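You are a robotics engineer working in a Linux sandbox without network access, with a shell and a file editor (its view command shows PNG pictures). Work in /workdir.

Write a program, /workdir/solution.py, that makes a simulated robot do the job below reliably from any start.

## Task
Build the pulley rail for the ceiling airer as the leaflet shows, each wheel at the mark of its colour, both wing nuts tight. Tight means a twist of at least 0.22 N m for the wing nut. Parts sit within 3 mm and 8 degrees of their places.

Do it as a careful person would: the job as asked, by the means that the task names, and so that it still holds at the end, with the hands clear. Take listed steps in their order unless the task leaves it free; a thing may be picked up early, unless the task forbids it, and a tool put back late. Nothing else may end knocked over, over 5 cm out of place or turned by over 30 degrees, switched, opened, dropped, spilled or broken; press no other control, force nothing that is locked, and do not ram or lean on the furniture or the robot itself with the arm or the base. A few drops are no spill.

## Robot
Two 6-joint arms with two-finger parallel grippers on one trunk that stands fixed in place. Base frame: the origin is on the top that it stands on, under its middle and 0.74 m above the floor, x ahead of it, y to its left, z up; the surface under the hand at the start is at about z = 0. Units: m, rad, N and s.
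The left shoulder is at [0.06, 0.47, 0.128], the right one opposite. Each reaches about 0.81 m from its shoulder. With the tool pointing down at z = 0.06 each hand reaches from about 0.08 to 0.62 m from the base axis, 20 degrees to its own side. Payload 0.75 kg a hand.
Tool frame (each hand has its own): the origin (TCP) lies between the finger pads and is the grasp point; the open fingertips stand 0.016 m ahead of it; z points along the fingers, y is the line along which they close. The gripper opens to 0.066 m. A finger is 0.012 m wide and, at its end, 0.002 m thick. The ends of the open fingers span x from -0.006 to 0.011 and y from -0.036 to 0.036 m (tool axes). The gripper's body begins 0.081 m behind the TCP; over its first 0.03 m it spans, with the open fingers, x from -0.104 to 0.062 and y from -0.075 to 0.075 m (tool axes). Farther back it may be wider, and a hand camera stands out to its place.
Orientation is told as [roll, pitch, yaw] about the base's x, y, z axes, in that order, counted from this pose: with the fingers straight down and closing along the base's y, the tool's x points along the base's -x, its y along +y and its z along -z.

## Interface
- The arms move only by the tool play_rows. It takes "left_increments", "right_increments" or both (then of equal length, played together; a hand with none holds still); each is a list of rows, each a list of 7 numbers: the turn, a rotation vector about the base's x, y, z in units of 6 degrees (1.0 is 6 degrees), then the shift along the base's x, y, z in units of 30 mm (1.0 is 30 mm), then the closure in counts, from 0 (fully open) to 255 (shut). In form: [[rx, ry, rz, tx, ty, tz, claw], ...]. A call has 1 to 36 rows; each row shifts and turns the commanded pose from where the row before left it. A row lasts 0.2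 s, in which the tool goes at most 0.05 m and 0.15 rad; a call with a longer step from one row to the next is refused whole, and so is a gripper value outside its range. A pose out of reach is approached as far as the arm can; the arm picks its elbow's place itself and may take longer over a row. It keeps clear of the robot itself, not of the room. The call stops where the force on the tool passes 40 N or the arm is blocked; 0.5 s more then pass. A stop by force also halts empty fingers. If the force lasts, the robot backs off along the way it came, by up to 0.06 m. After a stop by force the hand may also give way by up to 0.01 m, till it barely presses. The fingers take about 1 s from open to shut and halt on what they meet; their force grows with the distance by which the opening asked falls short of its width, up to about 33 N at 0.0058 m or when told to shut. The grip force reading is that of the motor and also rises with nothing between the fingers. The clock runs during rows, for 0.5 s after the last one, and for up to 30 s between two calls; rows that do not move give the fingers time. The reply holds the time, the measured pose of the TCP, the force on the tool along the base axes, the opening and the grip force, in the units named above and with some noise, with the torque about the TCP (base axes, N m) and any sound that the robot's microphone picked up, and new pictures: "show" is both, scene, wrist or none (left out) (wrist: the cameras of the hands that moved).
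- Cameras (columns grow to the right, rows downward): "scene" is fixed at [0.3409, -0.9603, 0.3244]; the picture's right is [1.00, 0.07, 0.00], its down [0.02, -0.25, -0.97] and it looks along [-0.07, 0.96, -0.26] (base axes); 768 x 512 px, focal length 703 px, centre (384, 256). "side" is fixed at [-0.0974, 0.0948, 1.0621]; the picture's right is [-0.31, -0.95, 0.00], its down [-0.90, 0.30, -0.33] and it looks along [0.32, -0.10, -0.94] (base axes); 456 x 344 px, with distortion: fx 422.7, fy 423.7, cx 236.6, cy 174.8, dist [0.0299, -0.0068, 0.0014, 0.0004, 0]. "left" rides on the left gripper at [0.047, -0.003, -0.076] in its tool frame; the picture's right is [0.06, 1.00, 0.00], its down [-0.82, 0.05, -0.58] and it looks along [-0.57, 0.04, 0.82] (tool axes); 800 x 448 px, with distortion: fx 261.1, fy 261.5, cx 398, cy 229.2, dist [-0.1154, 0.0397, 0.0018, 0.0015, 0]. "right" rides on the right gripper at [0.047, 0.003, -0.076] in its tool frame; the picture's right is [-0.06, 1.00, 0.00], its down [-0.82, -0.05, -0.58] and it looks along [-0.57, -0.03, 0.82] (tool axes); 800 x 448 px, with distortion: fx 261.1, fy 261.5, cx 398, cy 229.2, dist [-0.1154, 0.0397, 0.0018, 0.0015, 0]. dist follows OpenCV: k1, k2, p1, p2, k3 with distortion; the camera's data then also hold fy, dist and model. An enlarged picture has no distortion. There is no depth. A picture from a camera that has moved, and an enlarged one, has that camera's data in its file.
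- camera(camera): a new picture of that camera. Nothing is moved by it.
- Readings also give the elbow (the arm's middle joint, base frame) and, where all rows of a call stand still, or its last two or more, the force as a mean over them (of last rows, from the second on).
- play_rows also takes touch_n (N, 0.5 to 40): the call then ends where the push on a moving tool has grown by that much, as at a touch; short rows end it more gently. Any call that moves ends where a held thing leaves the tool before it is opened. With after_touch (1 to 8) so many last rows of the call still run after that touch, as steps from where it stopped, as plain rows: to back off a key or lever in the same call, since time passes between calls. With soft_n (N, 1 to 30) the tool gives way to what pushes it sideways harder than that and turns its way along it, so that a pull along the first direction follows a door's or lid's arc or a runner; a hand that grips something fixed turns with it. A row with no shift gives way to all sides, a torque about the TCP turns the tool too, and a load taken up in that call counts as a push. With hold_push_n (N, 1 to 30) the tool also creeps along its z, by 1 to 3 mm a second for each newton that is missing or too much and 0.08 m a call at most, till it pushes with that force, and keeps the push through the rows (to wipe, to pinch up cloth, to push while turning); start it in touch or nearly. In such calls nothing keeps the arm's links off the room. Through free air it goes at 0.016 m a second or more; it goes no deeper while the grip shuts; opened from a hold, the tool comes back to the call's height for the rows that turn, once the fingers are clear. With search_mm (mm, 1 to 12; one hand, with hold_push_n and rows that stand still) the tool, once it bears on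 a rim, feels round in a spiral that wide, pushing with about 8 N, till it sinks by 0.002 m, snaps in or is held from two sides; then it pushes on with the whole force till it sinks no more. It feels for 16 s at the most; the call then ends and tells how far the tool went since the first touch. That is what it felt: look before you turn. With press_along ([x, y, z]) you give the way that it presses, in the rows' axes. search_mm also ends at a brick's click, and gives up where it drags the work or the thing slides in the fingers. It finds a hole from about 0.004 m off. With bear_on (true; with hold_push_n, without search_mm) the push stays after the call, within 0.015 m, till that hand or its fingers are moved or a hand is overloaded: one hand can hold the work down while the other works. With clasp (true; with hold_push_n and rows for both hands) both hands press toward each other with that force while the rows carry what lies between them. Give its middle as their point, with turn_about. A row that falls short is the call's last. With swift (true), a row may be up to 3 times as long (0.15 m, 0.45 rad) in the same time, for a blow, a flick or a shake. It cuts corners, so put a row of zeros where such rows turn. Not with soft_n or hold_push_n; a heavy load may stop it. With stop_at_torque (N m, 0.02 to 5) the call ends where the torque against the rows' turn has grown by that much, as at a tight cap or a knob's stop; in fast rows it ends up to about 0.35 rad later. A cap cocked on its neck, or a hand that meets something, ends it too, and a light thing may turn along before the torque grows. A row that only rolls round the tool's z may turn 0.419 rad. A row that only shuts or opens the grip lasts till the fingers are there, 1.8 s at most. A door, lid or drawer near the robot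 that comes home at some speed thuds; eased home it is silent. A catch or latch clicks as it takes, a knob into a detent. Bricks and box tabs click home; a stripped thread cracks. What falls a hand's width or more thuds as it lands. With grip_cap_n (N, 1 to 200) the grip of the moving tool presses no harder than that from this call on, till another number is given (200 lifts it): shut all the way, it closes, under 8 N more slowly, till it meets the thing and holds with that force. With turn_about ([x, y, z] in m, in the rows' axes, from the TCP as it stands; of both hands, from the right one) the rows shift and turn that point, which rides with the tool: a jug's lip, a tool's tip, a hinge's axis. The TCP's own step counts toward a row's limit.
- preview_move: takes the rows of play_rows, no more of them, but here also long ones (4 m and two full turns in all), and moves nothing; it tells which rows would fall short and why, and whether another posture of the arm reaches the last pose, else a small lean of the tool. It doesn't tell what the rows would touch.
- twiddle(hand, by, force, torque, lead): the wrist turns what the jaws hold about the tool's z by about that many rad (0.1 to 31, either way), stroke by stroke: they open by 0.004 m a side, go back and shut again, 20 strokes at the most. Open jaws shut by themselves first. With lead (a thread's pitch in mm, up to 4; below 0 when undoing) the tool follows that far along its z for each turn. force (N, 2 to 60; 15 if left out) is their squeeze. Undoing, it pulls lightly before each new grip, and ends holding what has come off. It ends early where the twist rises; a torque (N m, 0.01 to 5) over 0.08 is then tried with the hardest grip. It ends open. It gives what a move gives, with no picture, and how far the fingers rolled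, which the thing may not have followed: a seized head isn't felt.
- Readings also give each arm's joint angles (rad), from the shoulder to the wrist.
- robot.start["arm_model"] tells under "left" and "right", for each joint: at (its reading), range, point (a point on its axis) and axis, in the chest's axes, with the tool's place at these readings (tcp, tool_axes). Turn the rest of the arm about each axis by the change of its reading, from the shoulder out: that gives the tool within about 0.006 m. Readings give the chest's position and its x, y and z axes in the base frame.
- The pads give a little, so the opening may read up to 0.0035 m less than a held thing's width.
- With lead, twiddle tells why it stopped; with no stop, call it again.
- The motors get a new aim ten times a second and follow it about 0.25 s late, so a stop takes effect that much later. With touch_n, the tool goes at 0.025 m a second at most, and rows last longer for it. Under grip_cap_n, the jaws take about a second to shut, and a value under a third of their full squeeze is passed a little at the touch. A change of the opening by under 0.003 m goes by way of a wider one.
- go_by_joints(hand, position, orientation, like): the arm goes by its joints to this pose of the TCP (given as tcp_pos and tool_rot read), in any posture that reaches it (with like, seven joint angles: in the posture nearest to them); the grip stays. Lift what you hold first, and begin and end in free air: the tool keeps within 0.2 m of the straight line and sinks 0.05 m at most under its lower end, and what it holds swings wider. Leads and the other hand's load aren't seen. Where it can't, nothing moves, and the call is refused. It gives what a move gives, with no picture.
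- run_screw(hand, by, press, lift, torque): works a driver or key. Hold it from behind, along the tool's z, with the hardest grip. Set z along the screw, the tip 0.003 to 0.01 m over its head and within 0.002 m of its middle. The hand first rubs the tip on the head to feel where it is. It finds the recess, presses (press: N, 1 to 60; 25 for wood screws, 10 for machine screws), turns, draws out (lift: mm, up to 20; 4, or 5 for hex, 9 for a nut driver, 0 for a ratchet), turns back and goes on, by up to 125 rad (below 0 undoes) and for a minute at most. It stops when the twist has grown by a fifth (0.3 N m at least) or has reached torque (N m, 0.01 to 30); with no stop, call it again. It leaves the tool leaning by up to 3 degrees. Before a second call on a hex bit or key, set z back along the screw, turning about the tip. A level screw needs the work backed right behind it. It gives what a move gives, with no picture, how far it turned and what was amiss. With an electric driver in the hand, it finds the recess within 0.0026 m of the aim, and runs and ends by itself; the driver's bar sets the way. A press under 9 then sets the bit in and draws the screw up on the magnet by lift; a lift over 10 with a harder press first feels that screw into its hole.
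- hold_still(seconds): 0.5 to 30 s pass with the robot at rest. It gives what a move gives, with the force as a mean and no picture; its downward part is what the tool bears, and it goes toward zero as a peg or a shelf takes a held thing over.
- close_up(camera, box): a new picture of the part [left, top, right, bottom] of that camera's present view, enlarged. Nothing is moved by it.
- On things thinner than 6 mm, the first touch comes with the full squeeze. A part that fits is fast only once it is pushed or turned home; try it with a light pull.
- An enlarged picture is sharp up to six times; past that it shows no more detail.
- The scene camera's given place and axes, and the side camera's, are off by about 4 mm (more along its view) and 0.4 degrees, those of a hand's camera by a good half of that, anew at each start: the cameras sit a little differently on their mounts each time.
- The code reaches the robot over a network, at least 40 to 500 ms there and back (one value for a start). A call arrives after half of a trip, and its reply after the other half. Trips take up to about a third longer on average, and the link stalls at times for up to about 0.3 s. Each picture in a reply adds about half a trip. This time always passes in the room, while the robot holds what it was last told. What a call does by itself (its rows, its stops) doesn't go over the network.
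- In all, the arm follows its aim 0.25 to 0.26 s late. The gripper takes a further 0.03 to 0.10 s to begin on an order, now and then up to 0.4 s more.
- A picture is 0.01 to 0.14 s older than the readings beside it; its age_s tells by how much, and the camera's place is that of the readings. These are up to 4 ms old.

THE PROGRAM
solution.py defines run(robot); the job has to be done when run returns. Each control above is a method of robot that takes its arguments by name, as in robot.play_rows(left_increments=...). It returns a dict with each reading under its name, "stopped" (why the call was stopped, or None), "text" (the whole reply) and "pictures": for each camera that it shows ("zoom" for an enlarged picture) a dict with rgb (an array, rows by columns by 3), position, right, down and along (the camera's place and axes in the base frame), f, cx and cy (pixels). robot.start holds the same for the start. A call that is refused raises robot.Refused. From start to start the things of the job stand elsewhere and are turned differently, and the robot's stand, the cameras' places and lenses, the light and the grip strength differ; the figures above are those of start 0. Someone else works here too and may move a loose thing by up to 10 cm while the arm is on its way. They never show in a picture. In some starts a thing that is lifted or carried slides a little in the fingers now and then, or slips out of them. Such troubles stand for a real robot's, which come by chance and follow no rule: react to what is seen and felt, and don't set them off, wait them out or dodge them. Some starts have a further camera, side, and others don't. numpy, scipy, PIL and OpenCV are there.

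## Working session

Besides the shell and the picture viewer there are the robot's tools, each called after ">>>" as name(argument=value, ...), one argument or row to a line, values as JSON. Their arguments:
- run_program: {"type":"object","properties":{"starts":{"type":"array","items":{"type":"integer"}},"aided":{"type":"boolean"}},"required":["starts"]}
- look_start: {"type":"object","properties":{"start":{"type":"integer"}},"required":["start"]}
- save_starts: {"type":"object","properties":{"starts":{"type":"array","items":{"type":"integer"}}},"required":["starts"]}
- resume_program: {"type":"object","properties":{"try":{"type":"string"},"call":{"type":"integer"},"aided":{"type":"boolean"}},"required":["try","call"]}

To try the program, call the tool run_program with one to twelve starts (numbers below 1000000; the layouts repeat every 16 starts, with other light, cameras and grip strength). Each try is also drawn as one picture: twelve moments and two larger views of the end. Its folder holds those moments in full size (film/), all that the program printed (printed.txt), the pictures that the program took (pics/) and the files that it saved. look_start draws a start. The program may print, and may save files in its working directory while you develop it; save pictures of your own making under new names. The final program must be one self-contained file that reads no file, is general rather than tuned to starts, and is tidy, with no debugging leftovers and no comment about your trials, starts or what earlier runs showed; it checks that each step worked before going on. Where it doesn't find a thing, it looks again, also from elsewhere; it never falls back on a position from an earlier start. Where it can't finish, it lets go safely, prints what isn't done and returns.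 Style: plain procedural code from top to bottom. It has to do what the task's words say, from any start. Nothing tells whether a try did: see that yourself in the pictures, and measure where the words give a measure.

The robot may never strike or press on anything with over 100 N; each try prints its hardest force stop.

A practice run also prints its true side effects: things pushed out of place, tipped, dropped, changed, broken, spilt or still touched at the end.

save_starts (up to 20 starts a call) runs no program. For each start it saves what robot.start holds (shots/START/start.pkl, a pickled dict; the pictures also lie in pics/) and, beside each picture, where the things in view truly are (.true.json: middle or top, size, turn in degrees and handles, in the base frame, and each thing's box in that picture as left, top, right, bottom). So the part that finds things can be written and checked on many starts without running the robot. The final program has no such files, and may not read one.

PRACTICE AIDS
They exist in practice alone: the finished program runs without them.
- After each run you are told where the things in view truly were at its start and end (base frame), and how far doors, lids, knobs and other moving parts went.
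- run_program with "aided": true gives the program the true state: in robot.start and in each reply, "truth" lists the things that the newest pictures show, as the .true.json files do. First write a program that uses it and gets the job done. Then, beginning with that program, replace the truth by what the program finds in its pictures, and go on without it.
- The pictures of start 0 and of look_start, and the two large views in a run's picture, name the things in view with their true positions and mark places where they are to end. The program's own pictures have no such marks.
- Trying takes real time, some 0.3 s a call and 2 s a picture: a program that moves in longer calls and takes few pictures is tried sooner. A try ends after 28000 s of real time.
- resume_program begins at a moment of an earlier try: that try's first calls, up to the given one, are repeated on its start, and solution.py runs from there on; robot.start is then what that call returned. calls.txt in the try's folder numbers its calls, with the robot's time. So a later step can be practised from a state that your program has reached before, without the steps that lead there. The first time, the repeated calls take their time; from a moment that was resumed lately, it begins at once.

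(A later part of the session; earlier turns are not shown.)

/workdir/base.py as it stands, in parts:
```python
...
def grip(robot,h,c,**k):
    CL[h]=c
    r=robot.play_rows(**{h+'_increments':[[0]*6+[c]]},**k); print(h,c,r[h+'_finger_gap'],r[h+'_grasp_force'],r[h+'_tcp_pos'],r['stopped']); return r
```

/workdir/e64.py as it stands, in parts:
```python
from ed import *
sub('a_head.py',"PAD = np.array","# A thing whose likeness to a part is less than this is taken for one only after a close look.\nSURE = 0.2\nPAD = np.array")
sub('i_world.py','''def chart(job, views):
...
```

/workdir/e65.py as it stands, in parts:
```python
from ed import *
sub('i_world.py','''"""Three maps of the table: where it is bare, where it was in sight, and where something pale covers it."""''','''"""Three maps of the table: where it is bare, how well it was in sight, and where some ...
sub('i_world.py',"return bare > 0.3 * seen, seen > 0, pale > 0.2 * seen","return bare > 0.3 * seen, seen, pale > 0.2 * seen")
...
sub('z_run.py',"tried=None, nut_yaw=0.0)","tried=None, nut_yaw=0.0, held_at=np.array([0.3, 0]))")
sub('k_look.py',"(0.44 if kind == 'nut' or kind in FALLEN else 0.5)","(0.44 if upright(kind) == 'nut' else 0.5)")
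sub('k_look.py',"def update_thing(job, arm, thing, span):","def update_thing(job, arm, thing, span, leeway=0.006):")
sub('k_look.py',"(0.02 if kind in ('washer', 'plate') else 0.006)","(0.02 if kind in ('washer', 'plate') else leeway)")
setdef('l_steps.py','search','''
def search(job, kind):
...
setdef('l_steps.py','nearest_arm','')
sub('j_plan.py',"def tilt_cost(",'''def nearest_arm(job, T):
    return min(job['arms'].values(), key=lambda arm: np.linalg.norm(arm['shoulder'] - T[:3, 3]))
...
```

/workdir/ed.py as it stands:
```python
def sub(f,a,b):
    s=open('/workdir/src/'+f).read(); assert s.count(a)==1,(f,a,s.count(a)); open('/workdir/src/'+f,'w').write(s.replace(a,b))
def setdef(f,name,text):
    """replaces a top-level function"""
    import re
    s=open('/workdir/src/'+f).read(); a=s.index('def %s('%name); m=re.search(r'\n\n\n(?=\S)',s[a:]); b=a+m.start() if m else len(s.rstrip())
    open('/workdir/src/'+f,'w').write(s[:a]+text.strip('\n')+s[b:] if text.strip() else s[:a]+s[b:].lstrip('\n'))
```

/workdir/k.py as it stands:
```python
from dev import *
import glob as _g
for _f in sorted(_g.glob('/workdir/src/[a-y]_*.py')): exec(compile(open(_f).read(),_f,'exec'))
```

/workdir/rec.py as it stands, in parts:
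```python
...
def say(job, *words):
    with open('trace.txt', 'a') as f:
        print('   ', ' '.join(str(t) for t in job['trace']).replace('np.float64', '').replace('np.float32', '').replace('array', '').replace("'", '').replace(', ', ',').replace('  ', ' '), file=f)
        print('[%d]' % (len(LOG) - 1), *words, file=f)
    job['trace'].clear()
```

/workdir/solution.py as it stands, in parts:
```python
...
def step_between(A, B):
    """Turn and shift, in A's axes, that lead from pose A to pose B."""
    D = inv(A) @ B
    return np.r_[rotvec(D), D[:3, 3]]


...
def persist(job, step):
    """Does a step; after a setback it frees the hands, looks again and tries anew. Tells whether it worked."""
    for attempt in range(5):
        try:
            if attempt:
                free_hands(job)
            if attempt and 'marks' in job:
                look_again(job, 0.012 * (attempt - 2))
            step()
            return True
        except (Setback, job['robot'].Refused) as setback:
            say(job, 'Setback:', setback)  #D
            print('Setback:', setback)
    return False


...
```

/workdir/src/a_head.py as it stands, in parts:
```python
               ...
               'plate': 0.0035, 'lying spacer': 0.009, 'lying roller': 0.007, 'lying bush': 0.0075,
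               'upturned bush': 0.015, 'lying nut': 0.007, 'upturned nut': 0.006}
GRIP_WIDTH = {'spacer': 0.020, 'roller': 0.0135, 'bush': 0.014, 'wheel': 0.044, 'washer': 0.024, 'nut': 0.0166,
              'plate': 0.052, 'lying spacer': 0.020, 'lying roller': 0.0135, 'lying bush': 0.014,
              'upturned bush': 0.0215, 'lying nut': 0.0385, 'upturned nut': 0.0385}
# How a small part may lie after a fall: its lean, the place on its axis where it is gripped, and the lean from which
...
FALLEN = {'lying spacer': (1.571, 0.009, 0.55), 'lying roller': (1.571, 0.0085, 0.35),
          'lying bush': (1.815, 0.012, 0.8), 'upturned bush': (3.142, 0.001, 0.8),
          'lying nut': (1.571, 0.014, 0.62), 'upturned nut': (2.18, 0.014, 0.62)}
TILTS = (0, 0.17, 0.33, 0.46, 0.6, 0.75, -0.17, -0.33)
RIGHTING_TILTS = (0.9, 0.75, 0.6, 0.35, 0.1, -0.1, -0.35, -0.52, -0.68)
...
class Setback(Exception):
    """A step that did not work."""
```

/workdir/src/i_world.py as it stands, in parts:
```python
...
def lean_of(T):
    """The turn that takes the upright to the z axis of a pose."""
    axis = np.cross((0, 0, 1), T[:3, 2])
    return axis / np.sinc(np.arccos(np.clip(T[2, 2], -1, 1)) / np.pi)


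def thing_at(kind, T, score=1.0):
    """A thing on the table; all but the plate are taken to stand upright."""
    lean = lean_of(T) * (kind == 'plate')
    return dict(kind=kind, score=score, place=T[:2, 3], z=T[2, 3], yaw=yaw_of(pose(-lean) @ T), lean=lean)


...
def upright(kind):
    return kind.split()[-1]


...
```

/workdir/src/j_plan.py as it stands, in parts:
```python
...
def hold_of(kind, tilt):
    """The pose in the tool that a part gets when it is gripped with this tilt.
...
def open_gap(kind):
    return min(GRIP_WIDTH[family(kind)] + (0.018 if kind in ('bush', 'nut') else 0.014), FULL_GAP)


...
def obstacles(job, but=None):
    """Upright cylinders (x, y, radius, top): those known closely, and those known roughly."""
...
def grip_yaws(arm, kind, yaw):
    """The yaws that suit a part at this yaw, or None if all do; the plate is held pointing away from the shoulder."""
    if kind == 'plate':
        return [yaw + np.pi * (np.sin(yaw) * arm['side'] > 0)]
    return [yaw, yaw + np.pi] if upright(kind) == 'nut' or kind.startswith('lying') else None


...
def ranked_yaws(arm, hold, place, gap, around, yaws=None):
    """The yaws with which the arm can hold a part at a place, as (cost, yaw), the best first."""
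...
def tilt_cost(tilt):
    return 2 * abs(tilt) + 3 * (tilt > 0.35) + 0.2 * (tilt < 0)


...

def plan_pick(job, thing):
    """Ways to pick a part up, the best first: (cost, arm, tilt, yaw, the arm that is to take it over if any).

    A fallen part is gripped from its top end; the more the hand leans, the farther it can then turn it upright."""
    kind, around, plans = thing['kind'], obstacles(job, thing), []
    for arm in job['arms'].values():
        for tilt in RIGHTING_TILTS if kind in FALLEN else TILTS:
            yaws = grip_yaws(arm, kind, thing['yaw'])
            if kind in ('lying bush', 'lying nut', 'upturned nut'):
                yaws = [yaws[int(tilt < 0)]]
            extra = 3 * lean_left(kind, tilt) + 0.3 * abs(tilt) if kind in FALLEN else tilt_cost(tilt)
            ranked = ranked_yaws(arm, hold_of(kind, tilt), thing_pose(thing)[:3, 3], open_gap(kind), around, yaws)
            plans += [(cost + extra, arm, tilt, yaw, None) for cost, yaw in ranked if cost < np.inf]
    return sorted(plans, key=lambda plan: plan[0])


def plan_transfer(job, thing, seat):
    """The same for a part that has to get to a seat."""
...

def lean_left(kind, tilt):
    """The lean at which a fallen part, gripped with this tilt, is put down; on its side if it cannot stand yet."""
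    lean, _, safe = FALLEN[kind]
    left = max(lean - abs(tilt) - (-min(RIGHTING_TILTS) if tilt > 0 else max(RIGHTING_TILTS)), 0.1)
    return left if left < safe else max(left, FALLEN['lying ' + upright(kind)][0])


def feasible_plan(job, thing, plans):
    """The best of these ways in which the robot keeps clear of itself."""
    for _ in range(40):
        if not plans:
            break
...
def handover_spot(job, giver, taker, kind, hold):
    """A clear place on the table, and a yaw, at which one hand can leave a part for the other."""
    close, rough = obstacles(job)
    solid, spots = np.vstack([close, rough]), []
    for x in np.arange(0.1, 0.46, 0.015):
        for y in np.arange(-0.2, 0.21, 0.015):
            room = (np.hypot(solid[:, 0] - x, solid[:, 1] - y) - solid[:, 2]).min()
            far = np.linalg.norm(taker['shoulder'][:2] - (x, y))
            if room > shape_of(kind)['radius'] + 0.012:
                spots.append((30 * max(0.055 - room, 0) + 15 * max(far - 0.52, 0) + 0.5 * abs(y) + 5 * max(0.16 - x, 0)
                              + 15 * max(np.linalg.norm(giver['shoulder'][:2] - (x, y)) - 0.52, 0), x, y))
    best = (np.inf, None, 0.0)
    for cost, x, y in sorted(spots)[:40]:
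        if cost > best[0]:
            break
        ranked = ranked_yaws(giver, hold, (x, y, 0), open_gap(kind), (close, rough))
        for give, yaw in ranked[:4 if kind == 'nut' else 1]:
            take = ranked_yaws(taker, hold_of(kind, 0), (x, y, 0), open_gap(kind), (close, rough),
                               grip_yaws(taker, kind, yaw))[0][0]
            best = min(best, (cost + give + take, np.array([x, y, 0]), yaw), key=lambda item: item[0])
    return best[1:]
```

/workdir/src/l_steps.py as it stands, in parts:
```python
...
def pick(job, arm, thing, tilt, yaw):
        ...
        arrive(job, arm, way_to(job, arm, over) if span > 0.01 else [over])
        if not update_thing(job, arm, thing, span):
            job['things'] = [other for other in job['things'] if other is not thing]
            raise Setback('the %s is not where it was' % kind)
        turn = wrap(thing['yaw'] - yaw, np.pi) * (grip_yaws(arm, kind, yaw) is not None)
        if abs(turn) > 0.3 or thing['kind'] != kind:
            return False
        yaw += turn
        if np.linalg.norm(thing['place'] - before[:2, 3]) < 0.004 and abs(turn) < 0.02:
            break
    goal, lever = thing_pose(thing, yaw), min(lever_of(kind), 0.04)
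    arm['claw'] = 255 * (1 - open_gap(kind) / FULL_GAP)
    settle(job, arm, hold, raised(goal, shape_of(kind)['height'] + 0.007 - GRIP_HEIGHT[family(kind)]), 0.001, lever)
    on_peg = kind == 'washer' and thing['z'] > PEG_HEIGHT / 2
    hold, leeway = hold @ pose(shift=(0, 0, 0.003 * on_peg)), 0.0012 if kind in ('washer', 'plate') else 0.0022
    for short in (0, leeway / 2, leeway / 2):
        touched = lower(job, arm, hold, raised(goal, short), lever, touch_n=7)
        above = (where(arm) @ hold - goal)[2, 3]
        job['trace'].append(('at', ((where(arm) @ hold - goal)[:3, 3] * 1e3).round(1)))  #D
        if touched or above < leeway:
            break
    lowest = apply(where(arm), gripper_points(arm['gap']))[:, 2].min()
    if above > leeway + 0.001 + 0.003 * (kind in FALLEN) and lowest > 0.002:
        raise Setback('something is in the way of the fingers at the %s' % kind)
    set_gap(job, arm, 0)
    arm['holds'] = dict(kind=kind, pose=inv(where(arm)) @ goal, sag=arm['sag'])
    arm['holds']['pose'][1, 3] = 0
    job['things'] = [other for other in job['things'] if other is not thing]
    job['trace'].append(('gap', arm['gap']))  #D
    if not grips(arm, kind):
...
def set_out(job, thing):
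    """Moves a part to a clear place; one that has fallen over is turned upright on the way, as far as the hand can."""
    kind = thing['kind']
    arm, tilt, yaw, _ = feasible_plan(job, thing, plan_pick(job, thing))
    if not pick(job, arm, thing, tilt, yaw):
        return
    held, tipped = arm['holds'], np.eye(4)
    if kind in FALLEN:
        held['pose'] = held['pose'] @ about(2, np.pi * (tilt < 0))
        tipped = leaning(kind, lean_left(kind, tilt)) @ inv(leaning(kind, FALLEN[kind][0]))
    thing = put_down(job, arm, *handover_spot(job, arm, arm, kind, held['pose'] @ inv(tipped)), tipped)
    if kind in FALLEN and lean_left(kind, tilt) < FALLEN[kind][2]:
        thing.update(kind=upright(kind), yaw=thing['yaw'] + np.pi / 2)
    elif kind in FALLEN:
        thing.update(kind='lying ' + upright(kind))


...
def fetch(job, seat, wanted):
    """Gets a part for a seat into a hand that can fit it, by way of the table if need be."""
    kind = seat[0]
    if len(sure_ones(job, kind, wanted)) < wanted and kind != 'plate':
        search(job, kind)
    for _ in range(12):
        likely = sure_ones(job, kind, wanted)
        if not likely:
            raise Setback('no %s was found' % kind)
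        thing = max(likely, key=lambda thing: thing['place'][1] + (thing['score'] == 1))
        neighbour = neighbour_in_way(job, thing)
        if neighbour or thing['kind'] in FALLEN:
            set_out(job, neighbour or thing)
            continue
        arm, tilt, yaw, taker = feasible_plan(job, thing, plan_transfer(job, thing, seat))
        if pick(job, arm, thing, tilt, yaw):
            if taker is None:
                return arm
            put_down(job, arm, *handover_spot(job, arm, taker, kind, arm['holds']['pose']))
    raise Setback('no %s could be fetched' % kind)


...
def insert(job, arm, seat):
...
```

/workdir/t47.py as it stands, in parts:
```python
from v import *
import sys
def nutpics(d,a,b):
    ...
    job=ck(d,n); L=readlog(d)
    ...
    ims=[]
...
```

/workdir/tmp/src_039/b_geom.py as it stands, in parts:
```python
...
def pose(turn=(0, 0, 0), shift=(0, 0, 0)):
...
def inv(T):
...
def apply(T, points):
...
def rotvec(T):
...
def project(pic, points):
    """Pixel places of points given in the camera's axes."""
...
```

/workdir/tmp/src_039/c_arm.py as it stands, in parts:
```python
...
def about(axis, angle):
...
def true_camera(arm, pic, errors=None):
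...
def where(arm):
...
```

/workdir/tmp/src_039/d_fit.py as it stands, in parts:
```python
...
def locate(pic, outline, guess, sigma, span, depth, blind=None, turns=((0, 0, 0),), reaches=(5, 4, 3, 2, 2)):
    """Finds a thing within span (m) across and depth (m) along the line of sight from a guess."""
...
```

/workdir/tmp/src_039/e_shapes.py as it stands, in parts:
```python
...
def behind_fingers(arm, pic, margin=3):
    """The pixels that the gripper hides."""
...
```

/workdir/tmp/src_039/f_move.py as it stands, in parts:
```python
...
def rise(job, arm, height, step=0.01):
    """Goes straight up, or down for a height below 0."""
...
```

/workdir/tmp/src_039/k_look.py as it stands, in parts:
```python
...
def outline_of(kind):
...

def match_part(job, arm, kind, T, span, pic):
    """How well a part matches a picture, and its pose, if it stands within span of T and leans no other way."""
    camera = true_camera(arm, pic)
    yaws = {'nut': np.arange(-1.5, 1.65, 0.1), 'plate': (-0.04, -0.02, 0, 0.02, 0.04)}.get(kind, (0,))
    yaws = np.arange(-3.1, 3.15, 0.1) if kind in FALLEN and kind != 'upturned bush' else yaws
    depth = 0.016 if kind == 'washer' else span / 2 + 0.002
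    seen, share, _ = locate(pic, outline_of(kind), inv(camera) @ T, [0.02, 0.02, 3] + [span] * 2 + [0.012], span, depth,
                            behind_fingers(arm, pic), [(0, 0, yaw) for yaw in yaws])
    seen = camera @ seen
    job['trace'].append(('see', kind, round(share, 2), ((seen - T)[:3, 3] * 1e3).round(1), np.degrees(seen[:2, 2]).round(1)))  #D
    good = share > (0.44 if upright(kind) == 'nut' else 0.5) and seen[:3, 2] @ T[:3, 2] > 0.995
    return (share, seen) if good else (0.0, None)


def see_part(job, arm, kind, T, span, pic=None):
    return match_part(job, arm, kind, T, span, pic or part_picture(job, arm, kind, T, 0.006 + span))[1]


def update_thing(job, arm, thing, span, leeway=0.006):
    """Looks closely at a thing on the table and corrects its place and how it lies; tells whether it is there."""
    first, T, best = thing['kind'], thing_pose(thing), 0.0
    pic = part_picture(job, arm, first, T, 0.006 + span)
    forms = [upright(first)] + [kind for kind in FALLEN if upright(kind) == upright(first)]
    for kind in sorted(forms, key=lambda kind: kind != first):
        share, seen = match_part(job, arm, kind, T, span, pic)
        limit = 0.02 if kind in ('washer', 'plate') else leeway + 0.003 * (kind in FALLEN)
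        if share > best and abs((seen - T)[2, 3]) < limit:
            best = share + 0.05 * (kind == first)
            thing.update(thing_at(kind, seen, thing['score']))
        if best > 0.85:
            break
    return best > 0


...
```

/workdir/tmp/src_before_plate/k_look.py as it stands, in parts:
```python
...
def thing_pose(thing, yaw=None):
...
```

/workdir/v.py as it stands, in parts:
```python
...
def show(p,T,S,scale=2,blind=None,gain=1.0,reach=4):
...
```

```bash
cd /workdir; cat > t56.py <<'EOF'
from t47 import *
import k as K
ims=[]
d='runs/040_start37'
for a,b,kind,pl in ((29,33,'upturned nut',(0.17,0.035)),(46,48,'lying nut',(0.325,-0.125)),(73,75,'lying nut',(0.326,-0.122)),(70,72,'lying nut',(0.326,-0.122)),(162,164,'lying nut',(0.301,-0.144)),(166,170,'lying nut',(0.301,-0.144))):
    for job,p in list(nutpics(d,a,b))[:1]:
        arm=job['arms'][p['hand']]; job['trace']=[]
        cam=true_camera(arm,p)
        T,sh,_=locate(p,outline_of(kind),inv(cam)@pose(shift=(*pl,0)),[0.02,0.02,3,.016,.016,.012],0.016,0.01,behind_fingers(arm,p),[(0,0,y) for y in np.arange(-3.1,3.15,.1)])
        print(a,sh,(cam@T)[:3,3])
        c=project(p,T[:3,3]).astype(int)*2
        im=show(p,T,outline_of(kind)(inv(T)[:3,3]),2); im=cv2.copyMakeBorder(im,300,300,300,300,0)
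        ims.append(im[c[1]:c[1]+600,c[0]:c[0]+600])
cv2.imwrite('tmp/a.png',np.vstack([np.hstack(ims[:3]),np.hstack(ims[3:])]))
EOF
python3 t56.py
```

```text
29 0.8052858117213927 [0.169 0.035 0.002]
46 0.4432734485955548 [ 0.327 -0.122 -0.007]
73 0.4542116494658575 [ 0.324 -0.124 -0.002]
70 0.4844384123962324 [ 0.325 -0.122 -0.009]
162 0.5259512755024975 [ 0.301 -0.143  0.002]
166 0.5933821468947946 [ 0.301 -0.142 -0.004]
```

View /workdir/tmp/a.png

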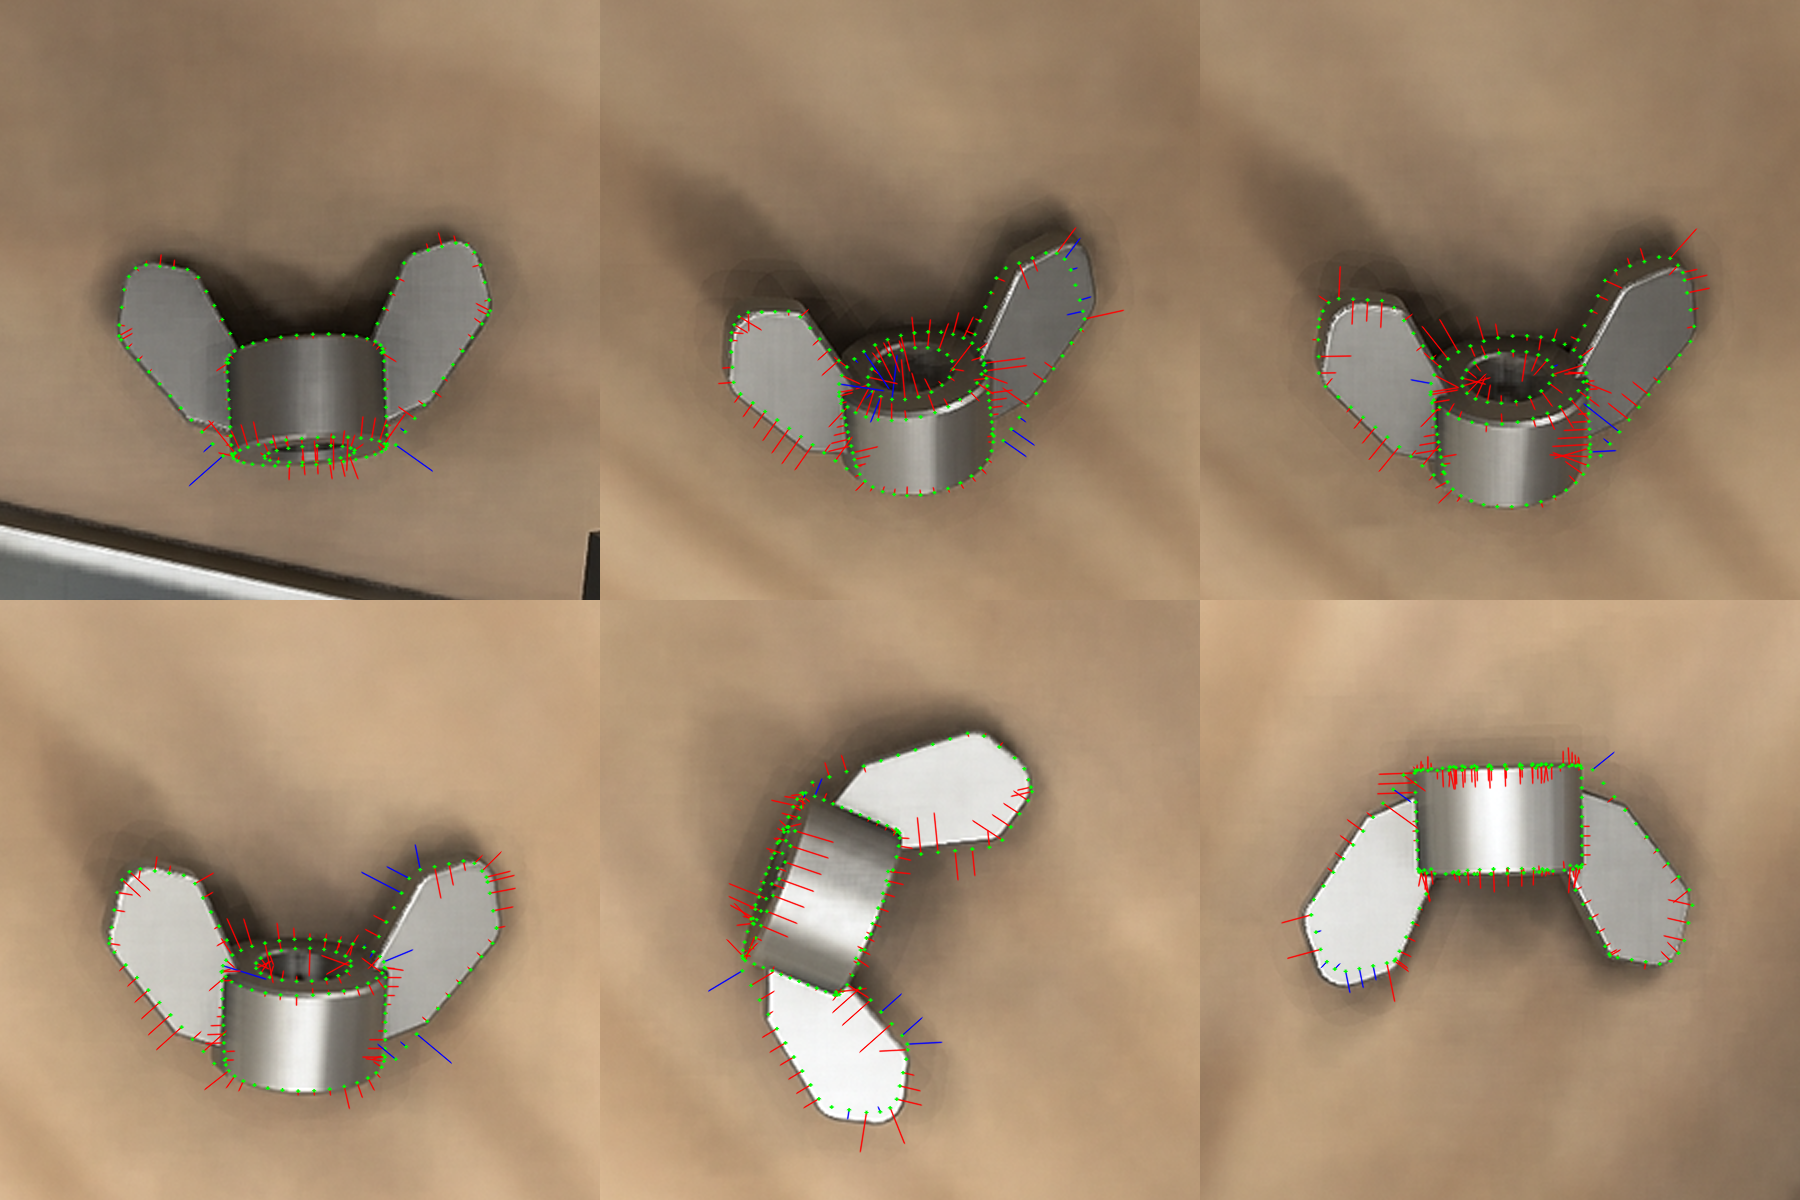

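```bash
cd /workdir; cat > tmp/e.py <<'EOF'
import sys; sys.path.insert(0,'/workdir')
from ed import *
sub('a_head.py',"'lying nut': 0.007,","'lying nut': 0.0094,")
sub('a_head.py',"'lying nut': 0.0385,","'lying nut': 0.014,")
sub('a_head.py',"'lying nut': (1.571, 0.014, 0.62)","'lying nut': (1.571, 0.019, 0.62)")
setdef('k_look.py','match_part','''
def match_part(job, arm, kind, T, span, pic):
    """How well a part matches a picture, and its pose, if it stands within span of T and leans no other way.

    A nut on its side may have rolled till a wing meets the table."""
    camera, rolled = true_camera(arm, pic), 0.36 * (kind == 'lying nut')
    yaws = {'nut': np.arange(-1.5, 1.65, 0.1), 'plate': (-0.04, -0.02, 0, 0.02, 0.04)}.get(kind, (0,))
    yaws = np.arange(-3.1, 3.15, 0.1) if kind in FALLEN and kind != 'upturned bush' else yaws
    turns = [rotvec(about(2, yaw) @ about(0, angle)) for yaw in yaws for angle in {-rolled, rolled}]
    depth = 0.016 if kind == 'washer' else span / 2 + 0.002
    seen, share, _ = locate(pic, outline_of(kind), inv(camera) @ T, [0.02 + rolled, 0.02, 3, span, span, 0.012], span,
                            depth, behind_fingers(arm, pic), turns)
    seen = camera @ seen
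    job['trace'].append(('see', kind, round(share, 2), ((seen - T)[:3, 3] * 1e3).round(1), np.degrees(seen[:2, 2]).round(1)))  #D
    good = share > (0.44 if upright(kind) == 'nut' else 0.5) and seen[:3, 2] @ T[:3, 2] > np.cos(0.1 + rolled)
    return (share, seen) if good else (0.0, None)
''')
setdef('j_plan.py','plan_pick','''
def plan_pick(job, thing):
    """Ways to pick a part up, the best first: (cost, arm, tilt, yaw, the arm that is to take it over if any).

    A fallen part is gripped from its top end; the more the hand leans, the farther it can then turn it upright."""
    kind, around, plans = thing['kind'], obstacles(job, thing), []
    righting = kind in FALLEN and kind != 'lying nut'
    for arm in job['arms'].values():
        for tilt in RIGHTING_TILTS if righting else TILTS:
            yaws = grip_yaws(arm, kind, thing['yaw'])
            if kind in ('lying bush', 'upturned nut'):
                yaws = [yaws[int(tilt < 0)]]
            extra = 3 * lean_left(kind, tilt) + 0.3 * abs(tilt) if righting else tilt_cost(tilt)
            ranked = ranked_yaws(arm, hold_of(kind, tilt), thing_pose(thing)[:3, 3], open_gap(kind), around, yaws)
            plans += [(cost + extra, arm, tilt, yaw, None) for cost, yaw in ranked if cost < np.inf]
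    return sorted(plans, key=lambda plan: plan[0])
''')
setdef('j_plan.py','lean_left','''
def lean_left(kind, tilt):
    """The lean at which a fallen part, gripped with this tilt, is put down.

    One that cannot be stood up yet is put down as it lay, an upturned bush on its side."""
    lean, _, safe = FALLEN[kind]
    left = max(lean - abs(tilt) - (-min(RIGHTING_TILTS) if tilt > 0 else max(RIGHTING_TILTS)), 0.1)
    if kind == 'upturned bush':
        return max(left, FALLEN['lying bush'][0])
    return left if left < safe else lean
''')
sub('l_steps.py',"""    elif kind in FALLEN:
        thing.update(kind='lying ' + upright(kind))""","""    elif kind == 'upturned bush':
        thing.update(kind='lying bush')""")
sub('l_steps.py',"""    lowest = apply(where(arm), gripper_points""","""    if kind == 'lying nut':
        # It would roll out of a grip. The fingertips have pressed its wings down, so that it now rests on them.
        thing['kind'] = 'upturned nut'
        rise(job, arm, 0.04)
        return False
    lowest = apply(where(arm), gripper_points""")
EOF
python3 tmp/e.py; cat > t56.py <<'EOF'
from t47 import *
import k as K,time
ims=[]
d='runs/040_start37'
for a,b,kind,pl in ((29,33,'upturned nut',(0.17,0.035)),(46,48,'lying nut',(0.325,-0.125)),(73,75,'nut',(0.326,-0.122)),(70,72,'nut',(0.326,-0.122)),(162,164,'nut',(0.301,-0.144)),(166,170,'nut',(0.301,-0.144))):
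    for job,p in list(nutpics(d,a,b))[:1]:
        arm=job['arms'][p['hand']]; job['trace']=[]
        K.part_picture=lambda *a:p
        th=thing_at(kind,pose(shift=(*pl,0))); t=time.time(); ok=K.update_thing(job,arm,th,0.016); print(ok,th['kind'],round(time.time()-t,1),str(job['trace']).replace('np.float64','').replace('array',''))
        sh,T=K.match_part(job,arm,th['kind'],pose(shift=(*pl,0)),0.016,p); kind=th['kind']
        if T is None: continue
        T=inv(true_camera(arm,p))@T
        c=project(p,T[:3,3]).astype(int)*2
        im=show(p,T,outline_of(kind)(inv(T)[:3,3]),2); im=cv2.copyMakeBorder(im,300,300,300,300,0)
        ims.append(cv2.resize(im[c[1]:c[1]+600,c[0]:c[0]+600],(400,400)))
ims+=[ims[0]*0]*6
cv2.imwrite('tmp/a.png',np.vstack([np.hstack(ims[:3]),np.hstack(ims[3:6])]))
EOF
python3 t56.py
```

```text
True upturned nut 0.8 [('see', 'upturned nut', (0.81), ([-0.6, -0.4,  1.5]), ([1.4, 0.2]))]
True lying nut 2.9 [('see', 'lying nut', (0.59), ([-3.5, -4. , -1.2]), ([-9.7,  8.7])), ('see', 'nut', (0.33), ([ 3.1,  5.4, -4.9]), ([-0.5, -0.1])), ('see', 'upturned nut', (0.4), ([-0.5,  2. ,  2.6]), ([0.1, 0.3]))]
True lying nut 2.9 [('see', 'nut', (0.2), ([  9. , -10.6,  -5.6]), ([-0. , -0.1])), ('see', 'lying nut', (0.53), ([-4.2, -6.6, -1.7]), ([-9.5, 10.2])), ('see', 'upturned nut', (0.37), ([-1.2, -0.6,  0.9]), ([ 0.1, -0.4]))]
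True lying nut 2.1 [('see', 'nut', (0.31), ([ 6.6,  8.6, -7.9]), ([-0.6,  0.1])), ('see', 'lying nut', (0.59), ([-4. , -5.4, -6.1]), ([-7.1,  7.5])), ('see', 'upturned nut', (0.44), ([-1. ,  0.2, -3.8]), ([ 0.2, -0.3]))]
True lying nut 2.0 [('see', 'nut', (0.3), ([  0.1, -10.4,  16. ]), ([-0.4, -0.1])), ('see', 'lying nut', (0.74), ([-0.1,  6.3,  2. ]), ([-14.1,  -8. ])), ('see', 'upturned nut', (0.31), ([ 1. ,  1.2, -1. ]), ([-0.1, -0.4]))]
True lying nut 2.7 [('see', 'nut', (0.27), ([ 3.5, -5.9,  3. ]), ([0., 0.])), ('see', 'lying nut', (0.63), ([-0.5,  7.4, -0.2]), ([-12.4,  -5.9])), ('see', 'upturned nut', (0.41), ([-0.2,  2.2, -3. ]), ([ 0.7, -0.2]))]
```

```bash
cd /workdir; cat > tmp/e.py <<'EOF'
import sys; sys.path.insert(0,'/workdir')
from ed import *
sub('j_plan.py',"""    return best[1:]""","""    if best[1] is None:
        raise Setback('there is no room to put the %s down' % kind)
    return best[1:]""")
EOF
python3 tmp/e.py; head -2 runs/040_start37/calls.txt; sed -n '495,503p' runs/040_start37/calls.txt; tail -1 runs/040_start37/calls.txt; (cat x11.py; echo "CK='040_start37/ck16.pkl'; FULL=False; FIRST,LAST=16,16") > tmp/x.py; ./build.sh tmp/x.py
```

```text
1 1.9 s go_by_joints
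2 3.7 s go_by_joints
495 1064.0 s play_rows
496 1065.0 s go_by_joints
497 1065.2 s preview_move
498 1069.4 s play_rows
499 1069.6 s close_up
500 1072.9 s play_rows
501 1074.5 s play_rows
502 1077.4 s play_rows
503 1080.8 s play_rows
627 1413.5 s play_rows
```

>>> resume_program(
  try="040_start37",
  call=499,
)

```text
start 37: the program ran to its end; ended at 2100 s after 463 calls; force stops 0; side effects: none; picture: runs/041_start37/film.png
truly, at the start (base frame, m): steel pulley rail middle [0.234, -0.079, 0.02], turned 88.0 degrees; white guide roller middle [0.447, -0.402, 0.009], turned 148.0 degrees; white guide roller middle [0.056, -0.331, 0.009], turned -100.0 degrees; white guide roller middle [0.501, -0.354, 0.009], turned -117.0 degrees; brass bush middle [0.088, 0.176, 0.009], turned 174.0 degrees; red pulley wheel middle [0.344, 0.071, 0.007], turned -122.0 degrees; brass bush middle [0.446, 0.269, 0.009], turned -5.0 degrees; yellow pulley wheel middle [0.27, 0.169, 0.007], turned -92.0 degrees; brass bush middle [0.508, 0.251, 0.009], turned 61.0 degrees; green pulley wheel middle [0.365, 0.28, 0.007], turned 44.0 degrees; brass bush middle [0.369, 0.166, 0.009], turned 41.0 degrees; blue pulley wheel middle [0.177, 0.155, 0.007], turned -74.0 degrees; teal cover plate middle [0.458, 0.009, 0.014], turned -88.0 degrees; black spacer middle [0.337, -0.233, 0.009], turned 27.0 degrees; orange fibre washer middle [0.466, -0.209, 0.016], turned -88.0 degrees; black spacer middle [0.211, -0.329, 0.009], turned 38.0 degrees
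truly, at the end (base frame, m): steel pulley rail middle [0.234, -0.073, 0.02], turned 88.0 degrees; white guide roller middle [0.216, -0.009, 0.014], turned -115.0 degrees; red pulley wheel middle [0.233, -0.169, 0.014], turned -108.0 degrees; yellow pulley wheel middle [0.235, -0.106, 0.014], turned -109.0 degrees; green pulley wheel middle [0.237, -0.041, 0.014], turned -15.0 degrees; blue pulley wheel middle [0.239, 0.023, 0.014], turned -75.0 degrees; teal cover plate middle [0.235, -0.073, 0.025], turned -92.0 degrees; black spacer middle [0.241, 0.071, 0.014], turned 59.0 degrees; orange fibre washer middle [0.241, 0.072, 0.029], turned -56.0 degrees; orange fibre washer middle [0.231, -0.218, 0.029], turned -119.0 degrees; wing nut middle [0.345, -0.106, 0.008], turned 136.0 degrees; wing nut middle [0.434, -0.458, 0.01], turned 12.0 degrees; wooden parts rest middle [0.461, -0.078, 0.009], turned -88.0 degrees; yellow hanger peg middle [0.236, 0.415, 0.039], turned -90.0 degrees; pink hanger peg middle [0.236, 0.465, 0.039], turned -90.0 degrees; yellow hanger peg middle [0.282, 0.415, 0.039], turned -90.0 degrees
Setback: no nut could be fetched
Setback: no nut could be fetched
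Setback: no nut could be fetched
Setback: no nut could be fetched
Setback: no nut could be fetched
```

```bash
cd /workdir; grep -v "^    m[0-9]* .*(p,\|patches\|^ *$" runs/041_start37/trace.txt | cut -c1-520 | head -36
```

```text
[22] [('nut', array([ 0.327, -0.121]), 0.13), ('nut', array([ 0.427, -0.457]), 0.42)]
[22] step 16
    (search,([ 0.327,-0.121])) (see,nut,(0.26),([2.6,3.2,2.8]),([ 0.1,-0.2])) (see,lying nut,(0.59),([-4.4,-5.9,-7.3]),([-6.8, 7.5])) (see,upturned nut,(0.43),([-1.6,-0.7,-3.8]),([ 0.3,-0.3])) 
[25] lying nut [ 0.322 -0.127] right 0 48 0.0 
    (see,lying nut,(0.59),([-0.8,-1.3,-2.3]),([-8.4, 7.9])) (see,nut,(0.31),([6.2,8.7,1.2]),([ 0.1,-0.1])) (see,upturned nut,(0.48),([1.4,3.8,2.5]),([-0.4,-0.7])) 0.7/7/0.4 0.8/4/0.5 (at,([0.2,0.5,8.8])) 
[33] upturned nut [ 0.321 -0.128] right 0.1 48 6.57 
    (see,upturned nut,(0.41),([3.6,6.6,3.3]),([-0.4,-0.2])) (see,nut,(0.27),([ 9.5,12.4, 5.4]),([ 0. ,-0.3])) (see,lying nut,(0.59),([0.8,0.9,0. ]),([-8.2, 9.6])) 
[36] lying nut [ 0.322 -0.127] right 0 47 0.0 
    (see,lying nut,(0.6),([-0.4,-0.1,-0. ]),([-8.2, 7.5])) (see,nut,(0.3),([6.4,9.8,3.8]),([0.2,0.1])) (see,upturned nut,(0.48),([2.1,5.1,4.3]),([-0.4, 0.4])) 1.0/6/0.4 0.2/4/0.0 (at,([0.5,0.5,8.7])) 
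[44] upturned nut [ 0.322 -0.127] right 0.1 48 6.57 
    (see,upturned nut,(0.46),([5.8,2.6,3.7]),([-0.3, 0.2])) (see,nut,(0.24),([ 13.2,-10.1, 2.1]),([-0.5,-0.4])) (see,lying nut,(0.59),([ 0.9,-0. , 0.9]),([ 8.8,-7.7])) 
[47] lying nut [ 0.323 -0.127] right 0 43 0.0 
    (see,lying nut,(0.64),([ 0.1,-0.1,-0.4]),([ 8.5,-7.5])) (see,nut,(0.25),([12.8,-9.6, 0.2]),([-0.4, 0.1])) (see,upturned nut,(0.49),([5.1,2.2,4.4]),([-0.1,-0.2])) 0.9/7/0.5 0.4/3/0.5 (at,([-1.3,-0.1, 8. ])) 
[55] upturned nut [ 0.323 -0.127] right 0.1 43 6.57 
    (see,upturned nut,(0.42),([2.7,6.1,4.1]),([-0.3, 0.1])) (see,nut,(0.28),([ 6.1,10. , 6.1]),([-0.2,-0. ])) (see,lying nut,(0.62),([0.1,0.6,0.6]),([-8.7,10.4])) 
[58] lying nut [ 0.323 -0.127] right 0 47 0.0 
    (see,lying nut,(0.6),([-0.1, 0.4,-1.1]),([-8. , 7.6])) (see,nut,(0.3),([ 6.8,10.4, 3.2]),([0.3,0.2])) (see,upturned nut,(0.47),([2.9,6. ,1.8]),([-0.4, 0.3])) (see,lying nut,(0.56),([ 0.2, 0. ,-0.5]),([-8.1, 8.4])) (see,nut,(0.2),([-0.3, 1.4, 7.2]),([ 0.1,-0.1])) (see,upturned nut,(0.45),([2.7,5.1,4.4]),([-0.4, 0.2])) 1.4/8/0.3 1.0/4/0.3 (at,([0.1,0.5,9.2])) 
[68] upturned nut [ 0.323 -0.127] right 0.1 47 6.57 
    (see,upturned nut,(0.39),([2.7,6.1,4.8]),([-0.4,-0.4])) (see,nut,(0.27),([ 8.4, 8.7,11.2]),([-0.2,-0.5])) (see,lying nut,(0.59),([0.1,0.6,0.9]),([-8.1, 8.4])) 
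[71] lying nut [ 0.323 -0.126] right 0 48 0.0 
    (see,lying nut,(0.6),([ 0.4,-0.1,-0.5]),([-8.1, 7.4])) (see,nut,(0.29),([ 9.6,13.5, 1.4]),([-0.1,-0.3])) (see,upturned nut,(0.5),([2.8,5. ,4.2]),([-0.3, 0.1])) 0.1/7/0.2 0.5/3/0.2 (at,([-0.3,-0. , 8.8])) 
[79] upturned nut [ 0.323 -0.126] right 0.1 48 6.57 
    (see,upturned nut,(0.39),([2.6,6.5,3.5]),([ 0. ,-0.1])) (see,nut,(0.29),([ 8.6,12.4, 5. ]),([-0.1,-0.3])) (see,lying nut,(0.59),([-0.2, 0.9, 0.1]),([-8.2, 8.9])) 
[82] lying nut [ 0.323 -0.125] right 0 48 0.0 
    (see,lying nut,(0.6),([-0.4, 0.1,-0.5]),([-7.8, 7.5])) (see,nut,(0.28),([ 9.3,13.7, 0.7]),([-0.4,-0. ])) (see,upturned nut,(0.46),([1.9,5.2,4.5]),([-0.2,-0.1])) 0.5/9/0.2 0.8/3/0.2 (at,([-0.6, 0.5, 8.9])) 
[90] upturned nut [ 0.323 -0.125] right 0.1 48 6.57 
    (see,upturned nut,(0.46),([6. ,1.7,6.7]),([-0. ,-0.2])) (see,nut,(0.24),([ 9.6,-12.2, 10.1]),([0.1,0. ])) (see,lying nut,(0.62),([ 1.1,-0.3, 1.3]),([ 8.8,-7.6]))
[92] Setback: no nut could be fetched
[114] [('nut', array([ 0.33, -0.12]), 0.29), ('nut', array([ 0.427, -0.457]), 0.45), ('washer', array([ 0.721, -0.014]), 0.08)]
[115] nut [ 0.33 -0.12] right 0 137 1.13 over
    (see,nut,(0.23),([ 6.5,-1. ,12. ]),([-0.2, 0.1])) (see,lying nut,(0.72),([-7.1,-6.2, 1. ]),([ 10.2,-11.5])) (see,upturned nut,(0.41),([-1.5,-3.4, 1.7]),([0.7,0.3])) 
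[118] lying nut [ 0.323 -0.126] right 0 45 0.0 
    (see,lying nut,(0.65),([ 0.6, 0.1,-2.9]),([ 8.5,-7.8])) (see,nut,(0.24),([13.6,-9.5,-3. ]),([-0.2, 0. ])) (see,upturned nut,(0.48),([5.6,2.4,1.9]),([-0.1,-0.2])) (see,lying nut,(0.61),([ 0.3, 0. ,-0.6]),([ 6.8,-7.5])) (see,nut,(0.22),([ 4.1,-0.2,-3. ]),([ 0.2,-0.2])) (see,upturned nut,(0.46),([5. ,2.1,5.1]),([ 0. ,-0.3])) 0.8/7/0.1 0.5/4/0.5 (at,([-0.3,-0. , 8.8])) 
[128] upturned nut [ 0.324 -0.126] right 0.1 42 6.57 
    (see,upturned nut,(0.41),([2. ,6.3,4.6]),([-0.3,-0. ])) (see,nut,(0.3),([ 5.7,10.8, 5.8]),([0.1,0.2])) (see,lying nut,(0.64),([-0.6, 0.9, 0.8]),([-8.3, 9.9])) 
[131] lying nut [ 0.323 -0.125] right 0 47 0.0 
```

```bash
cd /workdir; cp tmp/src_039/{a_head,j_plan,l_steps}.py src/; cat > tmp/e.py <<'EOF'
import sys; sys.path.insert(0,'/workdir')
from ed import *
sub('j_plan.py',"""    return best[1:]""","""    if best[1] is None:
        raise Setback('there is no room to put the %s down' % kind)
    return best[1:]""")
sub('a_head.py',"'lying nut': 0.007,","'lying nut': 0.0105,")
sub('j_plan.py',"(0.018 if kind in ('bush', 'nut') else 0.014)","{'bush': 0.018, 'nut': 0.018, 'lying nut': 0.007}.get(kind, 0.014)")
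sub('i_world.py','''    """A thing on the table; all but the plate are taken to stand upright."""
    lean = lean_of(T) * (kind == 'plate')''','''    """A thing on the table; all but the plate and a nut on its side are taken to be level."""
    lean = lean_of(T) * (kind in ('plate', 'lying nut'))''')
sub('k_look.py',"""    first, T, best = thing['kind'], thing_pose(thing), 0.0
""","""    first, best = thing['kind'], 0.0
    T = thing_pose(dict(thing, lean=np.zeros(3)) if first in FALLEN else thing)
""")
sub('l_steps.py',"""        if np.linalg.norm(thing['place'] - before[:2, 3]) < 0.004 and abs(turn) < 0.02:
""","""        change = step_between(before, thing_pose(thing, yaw))
        if np.linalg.norm(change[3:5]) < 0.004 and abs(turn) < 0.02 and np.linalg.norm(change[:2]) < 0.06:
""")
EOF
python3 tmp/e.py; diff -r tmp/src_039 src; (cat x11.py; echo "CK='040_start37/ck16.pkl'; FULL=False; FIRST,LAST=16,16") > tmp/x.py; ./build.sh tmp/x.py; sed -i 's/for attempt in range(5):/for attempt in range(2):/; s/for _ in range(12):/for _ in range(6):/' solution.py
```

```text
diff -r tmp/src_039/a_head.py src/a_head.py
64c64
<                'upturned bush': 0.015, 'lying nut': 0.007, 'upturned nut': 0.006}
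---
>                'upturned bush': 0.015, 'lying nut': 0.0105, 'upturned nut': 0.006}
diff -r tmp/src_039/i_world.py src/i_world.py
65,66c65,66
<     """A thing on the table; all but the plate are taken to stand upright."""
<     lean = lean_of(T) * (kind == 'plate')
---
>     """A thing on the table; all but the plate and a nut on its side are taken to be level."""
>     lean = lean_of(T) * (kind in ('plate', 'lying nut'))
diff -r tmp/src_039/j_plan.py src/j_plan.py
24c24
<     return min(GRIP_WIDTH[family(kind)] + (0.018 if kind in ('bush', 'nut') else 0.014), FULL_GAP)
---
>     return min(GRIP_WIDTH[family(kind)] + {'bush': 0.018, 'nut': 0.018, 'lying nut': 0.007}.get(kind, 0.014), FULL_GAP)
240a241,242
>     if best[1] is None:
>         raise Setback('there is no room to put the %s down' % kind)
diff -r tmp/src_039/k_look.py src/k_look.py
140,141c140,143
<     """How well a part matches a picture, and its pose, if it stands within span of T and leans no other way."""
<     camera = true_camera(arm, pic)
---
>     """How well a part matches a picture, and its pose, if it stands within span of T and leans no other way.
> 
>     A nut on its side may have rolled till a wing meets the table."""
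>     camera, rolled = true_camera(arm, pic), 0.36 * (kind == 'lying nut')
143a146
>     turns = [rotvec(about(2, yaw) @ about(0, angle)) for yaw in yaws for angle in {-rolled, rolled}]
145,146c148,149
<     seen, share, _ = locate(pic, outline_of(kind), inv(camera) @ T, [0.02, 0.02, 3] + [span] * 2 + [0.012], span, depth,
<                             behind_fingers(arm, pic), [(0, 0, yaw) for yaw in yaws])
---
>     seen, share, _ = locate(pic, outline_of(kind), inv(camera) @ T, [0.02 + rolled, 0.02, 3, span, span, 0.012], span,
>                             depth, behind_fingers(arm, pic), turns)
149c152
<     good = share > (0.44 if upright(kind) == 'nut' else 0.5) and seen[:3, 2] @ T[:3, 2] > 0.995
---
>     good = share > (0.44 if upright(kind) == 'nut' else 0.5) and seen[:3, 2] @ T[:3, 2] > np.cos(0.1 + rolled)
159c162,163
<     first, T, best = thing['kind'], thing_pose(thing), 0.0
---
>     first, best = thing['kind'], 0.0
>     T = thing_pose(dict(thing, lean=np.zeros(3)) if first in FALLEN else thing)
diff -r tmp/src_039/l_steps.py src/l_steps.py
40c40,41
<         if np.linalg.norm(thing['place'] - before[:2, 3]) < 0.004 and abs(turn) < 0.02:
---
>         change = step_between(before, thing_pose(thing, yaw))
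>         if np.linalg.norm(change[3:5]) < 0.004 and abs(turn) < 0.02 and np.linalg.norm(change[:2]) < 0.06:
```

>>> resume_program(
  try="040_start37",
  call=499,
)

```text
start 37: the program ran to its end; ended at 1252 s after 84 calls; force stops 0; side effects: none; picture: runs/042_start37/film.png
truly, at the start (base frame, m): steel pulley rail middle [0.234, -0.079, 0.02], turned 88.0 degrees; white guide roller middle [0.447, -0.402, 0.009], turned 148.0 degrees; white guide roller middle [0.056, -0.331, 0.009], turned -100.0 degrees; white guide roller middle [0.501, -0.354, 0.009], turned -117.0 degrees; brass bush middle [0.088, 0.176, 0.009], turned 174.0 degrees; red pulley wheel middle [0.344, 0.071, 0.007], turned -122.0 degrees; brass bush middle [0.446, 0.269, 0.009], turned -5.0 degrees; yellow pulley wheel middle [0.27, 0.169, 0.007], turned -92.0 degrees; brass bush middle [0.508, 0.251, 0.009], turned 61.0 degrees; green pulley wheel middle [0.365, 0.28, 0.007], turned 44.0 degrees; brass bush middle [0.369, 0.166, 0.009], turned 41.0 degrees; blue pulley wheel middle [0.177, 0.155, 0.007], turned -74.0 degrees; teal cover plate middle [0.458, 0.009, 0.014], turned -88.0 degrees; black spacer middle [0.337, -0.233, 0.009], turned 27.0 degrees; orange fibre washer middle [0.466, -0.209, 0.016], turned -88.0 degrees; black spacer middle [0.211, -0.329, 0.009], turned 38.0 degrees
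truly, at the end (base frame, m): steel pulley rail middle [0.235, -0.075, 0.02], turned 88.0 degrees; white guide roller middle [0.213, -0.139, 0.014], turned -153.0 degrees; white guide roller middle [0.218, -0.011, 0.014], turned -116.0 degrees; white guide roller middle [0.215, -0.075, 0.014], turned -59.0 degrees; red pulley wheel middle [0.233, -0.172, 0.014], turned -108.0 degrees; brass bush middle [0.241, 0.02, 0.014], turned -49.0 degrees; yellow pulley wheel middle [0.236, -0.107, 0.014], turned -110.0 degrees; green pulley wheel middle [0.239, -0.043, 0.014], turned -16.0 degrees; blue pulley wheel middle [0.241, 0.02, 0.014], turned -75.0 degrees; teal cover plate middle [0.237, -0.075, 0.025], turned -93.0 degrees; black spacer middle [0.243, 0.07, 0.014], turned 57.0 degrees; orange fibre washer middle [0.244, 0.069, 0.029], turned -46.0 degrees; black spacer middle [0.231, -0.22, 0.014], turned 51.0 degrees; orange fibre washer middle [0.231, -0.22, 0.029], turned -121.0 degrees; wing nut middle [0.243, 0.07, 0.048], turned -50.0 degrees; wing nut middle [0.434, -0.458, 0.01], turned 12.0 degrees
```

```bash
cd /workdir; grep -v "^    m[0-9]* .*(p,\|patches\|^ *$" runs/042_start37/trace.txt | cut -c1-900 | head -36
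```

```text
[22] [('nut', array([ 0.327, -0.121]), 0.13), ('nut', array([ 0.427, -0.457]), 0.43), ('washer', array([ 0.464, -0.262]), 0.08)]
[22] step 16
    (search,([ 0.327,-0.121])) (see,nut,(0.26),([2.9,3.1,1.6]),([0.1,0.1])) (see,lying nut,(0.58),([-1.2,-2.7,-7.3]),([-7.1, 7.3])) (see,upturned nut,(0.45),([-1.3,-0.5,-5.9]),([ 0.5,-0.3])) 
[25] lying nut [ 0.326 -0.123] right 0.35 48 1.73 
    (see,lying nut,(0.62),([-1.1,-2. ,-0.4]),([-10. , 8.9])) (see,nut,(0.31),([1.7,4.6,4.4]),([ 0.2,-0.7])) (see,upturned nut,(0.39),([-1.9,-0.1, 4. ]),([-0.6, 0.1])) (see,lying nut,(0.66),([-0.6,-0.7, 1.1]),([-10.4, 9. ])) (see,nut,(0.29),([-0.7, 4.4, 9.5]),([-0.4,-0.1])) (see,upturned nut,(0.36),([-1.2, 2. , 4.9]),([0.2,0.4])) 0.9/6/0.5 1.4/4/0.5 0.6/2/0.5 (at,([-1.6, 0.8, 0.6])) (gap,0.0385) (held,(0.56),([ 0.8,-0.6,-2.4, 0.2, 0.1, 0.5])) 0.2/6/0.4 0.6/4/0.1 (down,(0.8)) 
[44] nut [ 0.325 -0.17 ] right 0 135 1.13 over
    (see,nut,(0.86),([6. ,5.4,1.8]),([-0.3, 0.1])) (see,nut,(0.82),([-0. ,-0.1, 0.3]),([0.1,0.4])) 1.0/7/0.1 0.5/4/0.2 (at,([-0.3, 0.1, 0.2])) (gap,0.0156) (held,(0.81),([ 0.7, 0. ,-0.1,-0.4, 0.2,-0.6])) 0.6/8/0.1 0.2/3/0.3 (down,(1.7)) 
[63] nut [0.145 0.011] left 0 270 0.02 
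    (see,nut,(0.79),([0.7,1.2,3.3]),([-0.1,-0.1])) (see,lying nut,(0.29),([-5.4, 7.5,-4.3]),([-15.6,-21.3])) (see,upturned nut,(0.24),([ 7.3, 0.4,-8. ]),([0.4,0.3])) 0.5/6/0.2 0.5/4/0.1 (at,([ 0.4,-1. , 1. ])) (gap,0.016) (turn,-120) m0 (rail,((0.94),)) (held,(0.73),([ 0.4,-0. ,-0.1, 0.1, 0.1,-0.9])) (stud,(0.63),([0.3,0.3])) 0.8/8/0.2 1.6/1/0.5 0.4/0/0.5 (tip,([-0.1,-0.3, 8.7]),[-1.6,0.3,8.7]) (z,([-0.1,-0.3, 8.7])) (stroke,None,([ 2.4,-2.2, 7.8])) m4 (rail,((0.89),)) (see,nut,(0.74),([ 0.2, 0. ,-0.4]),([ 0.3,-0.3]))
[84] end
```

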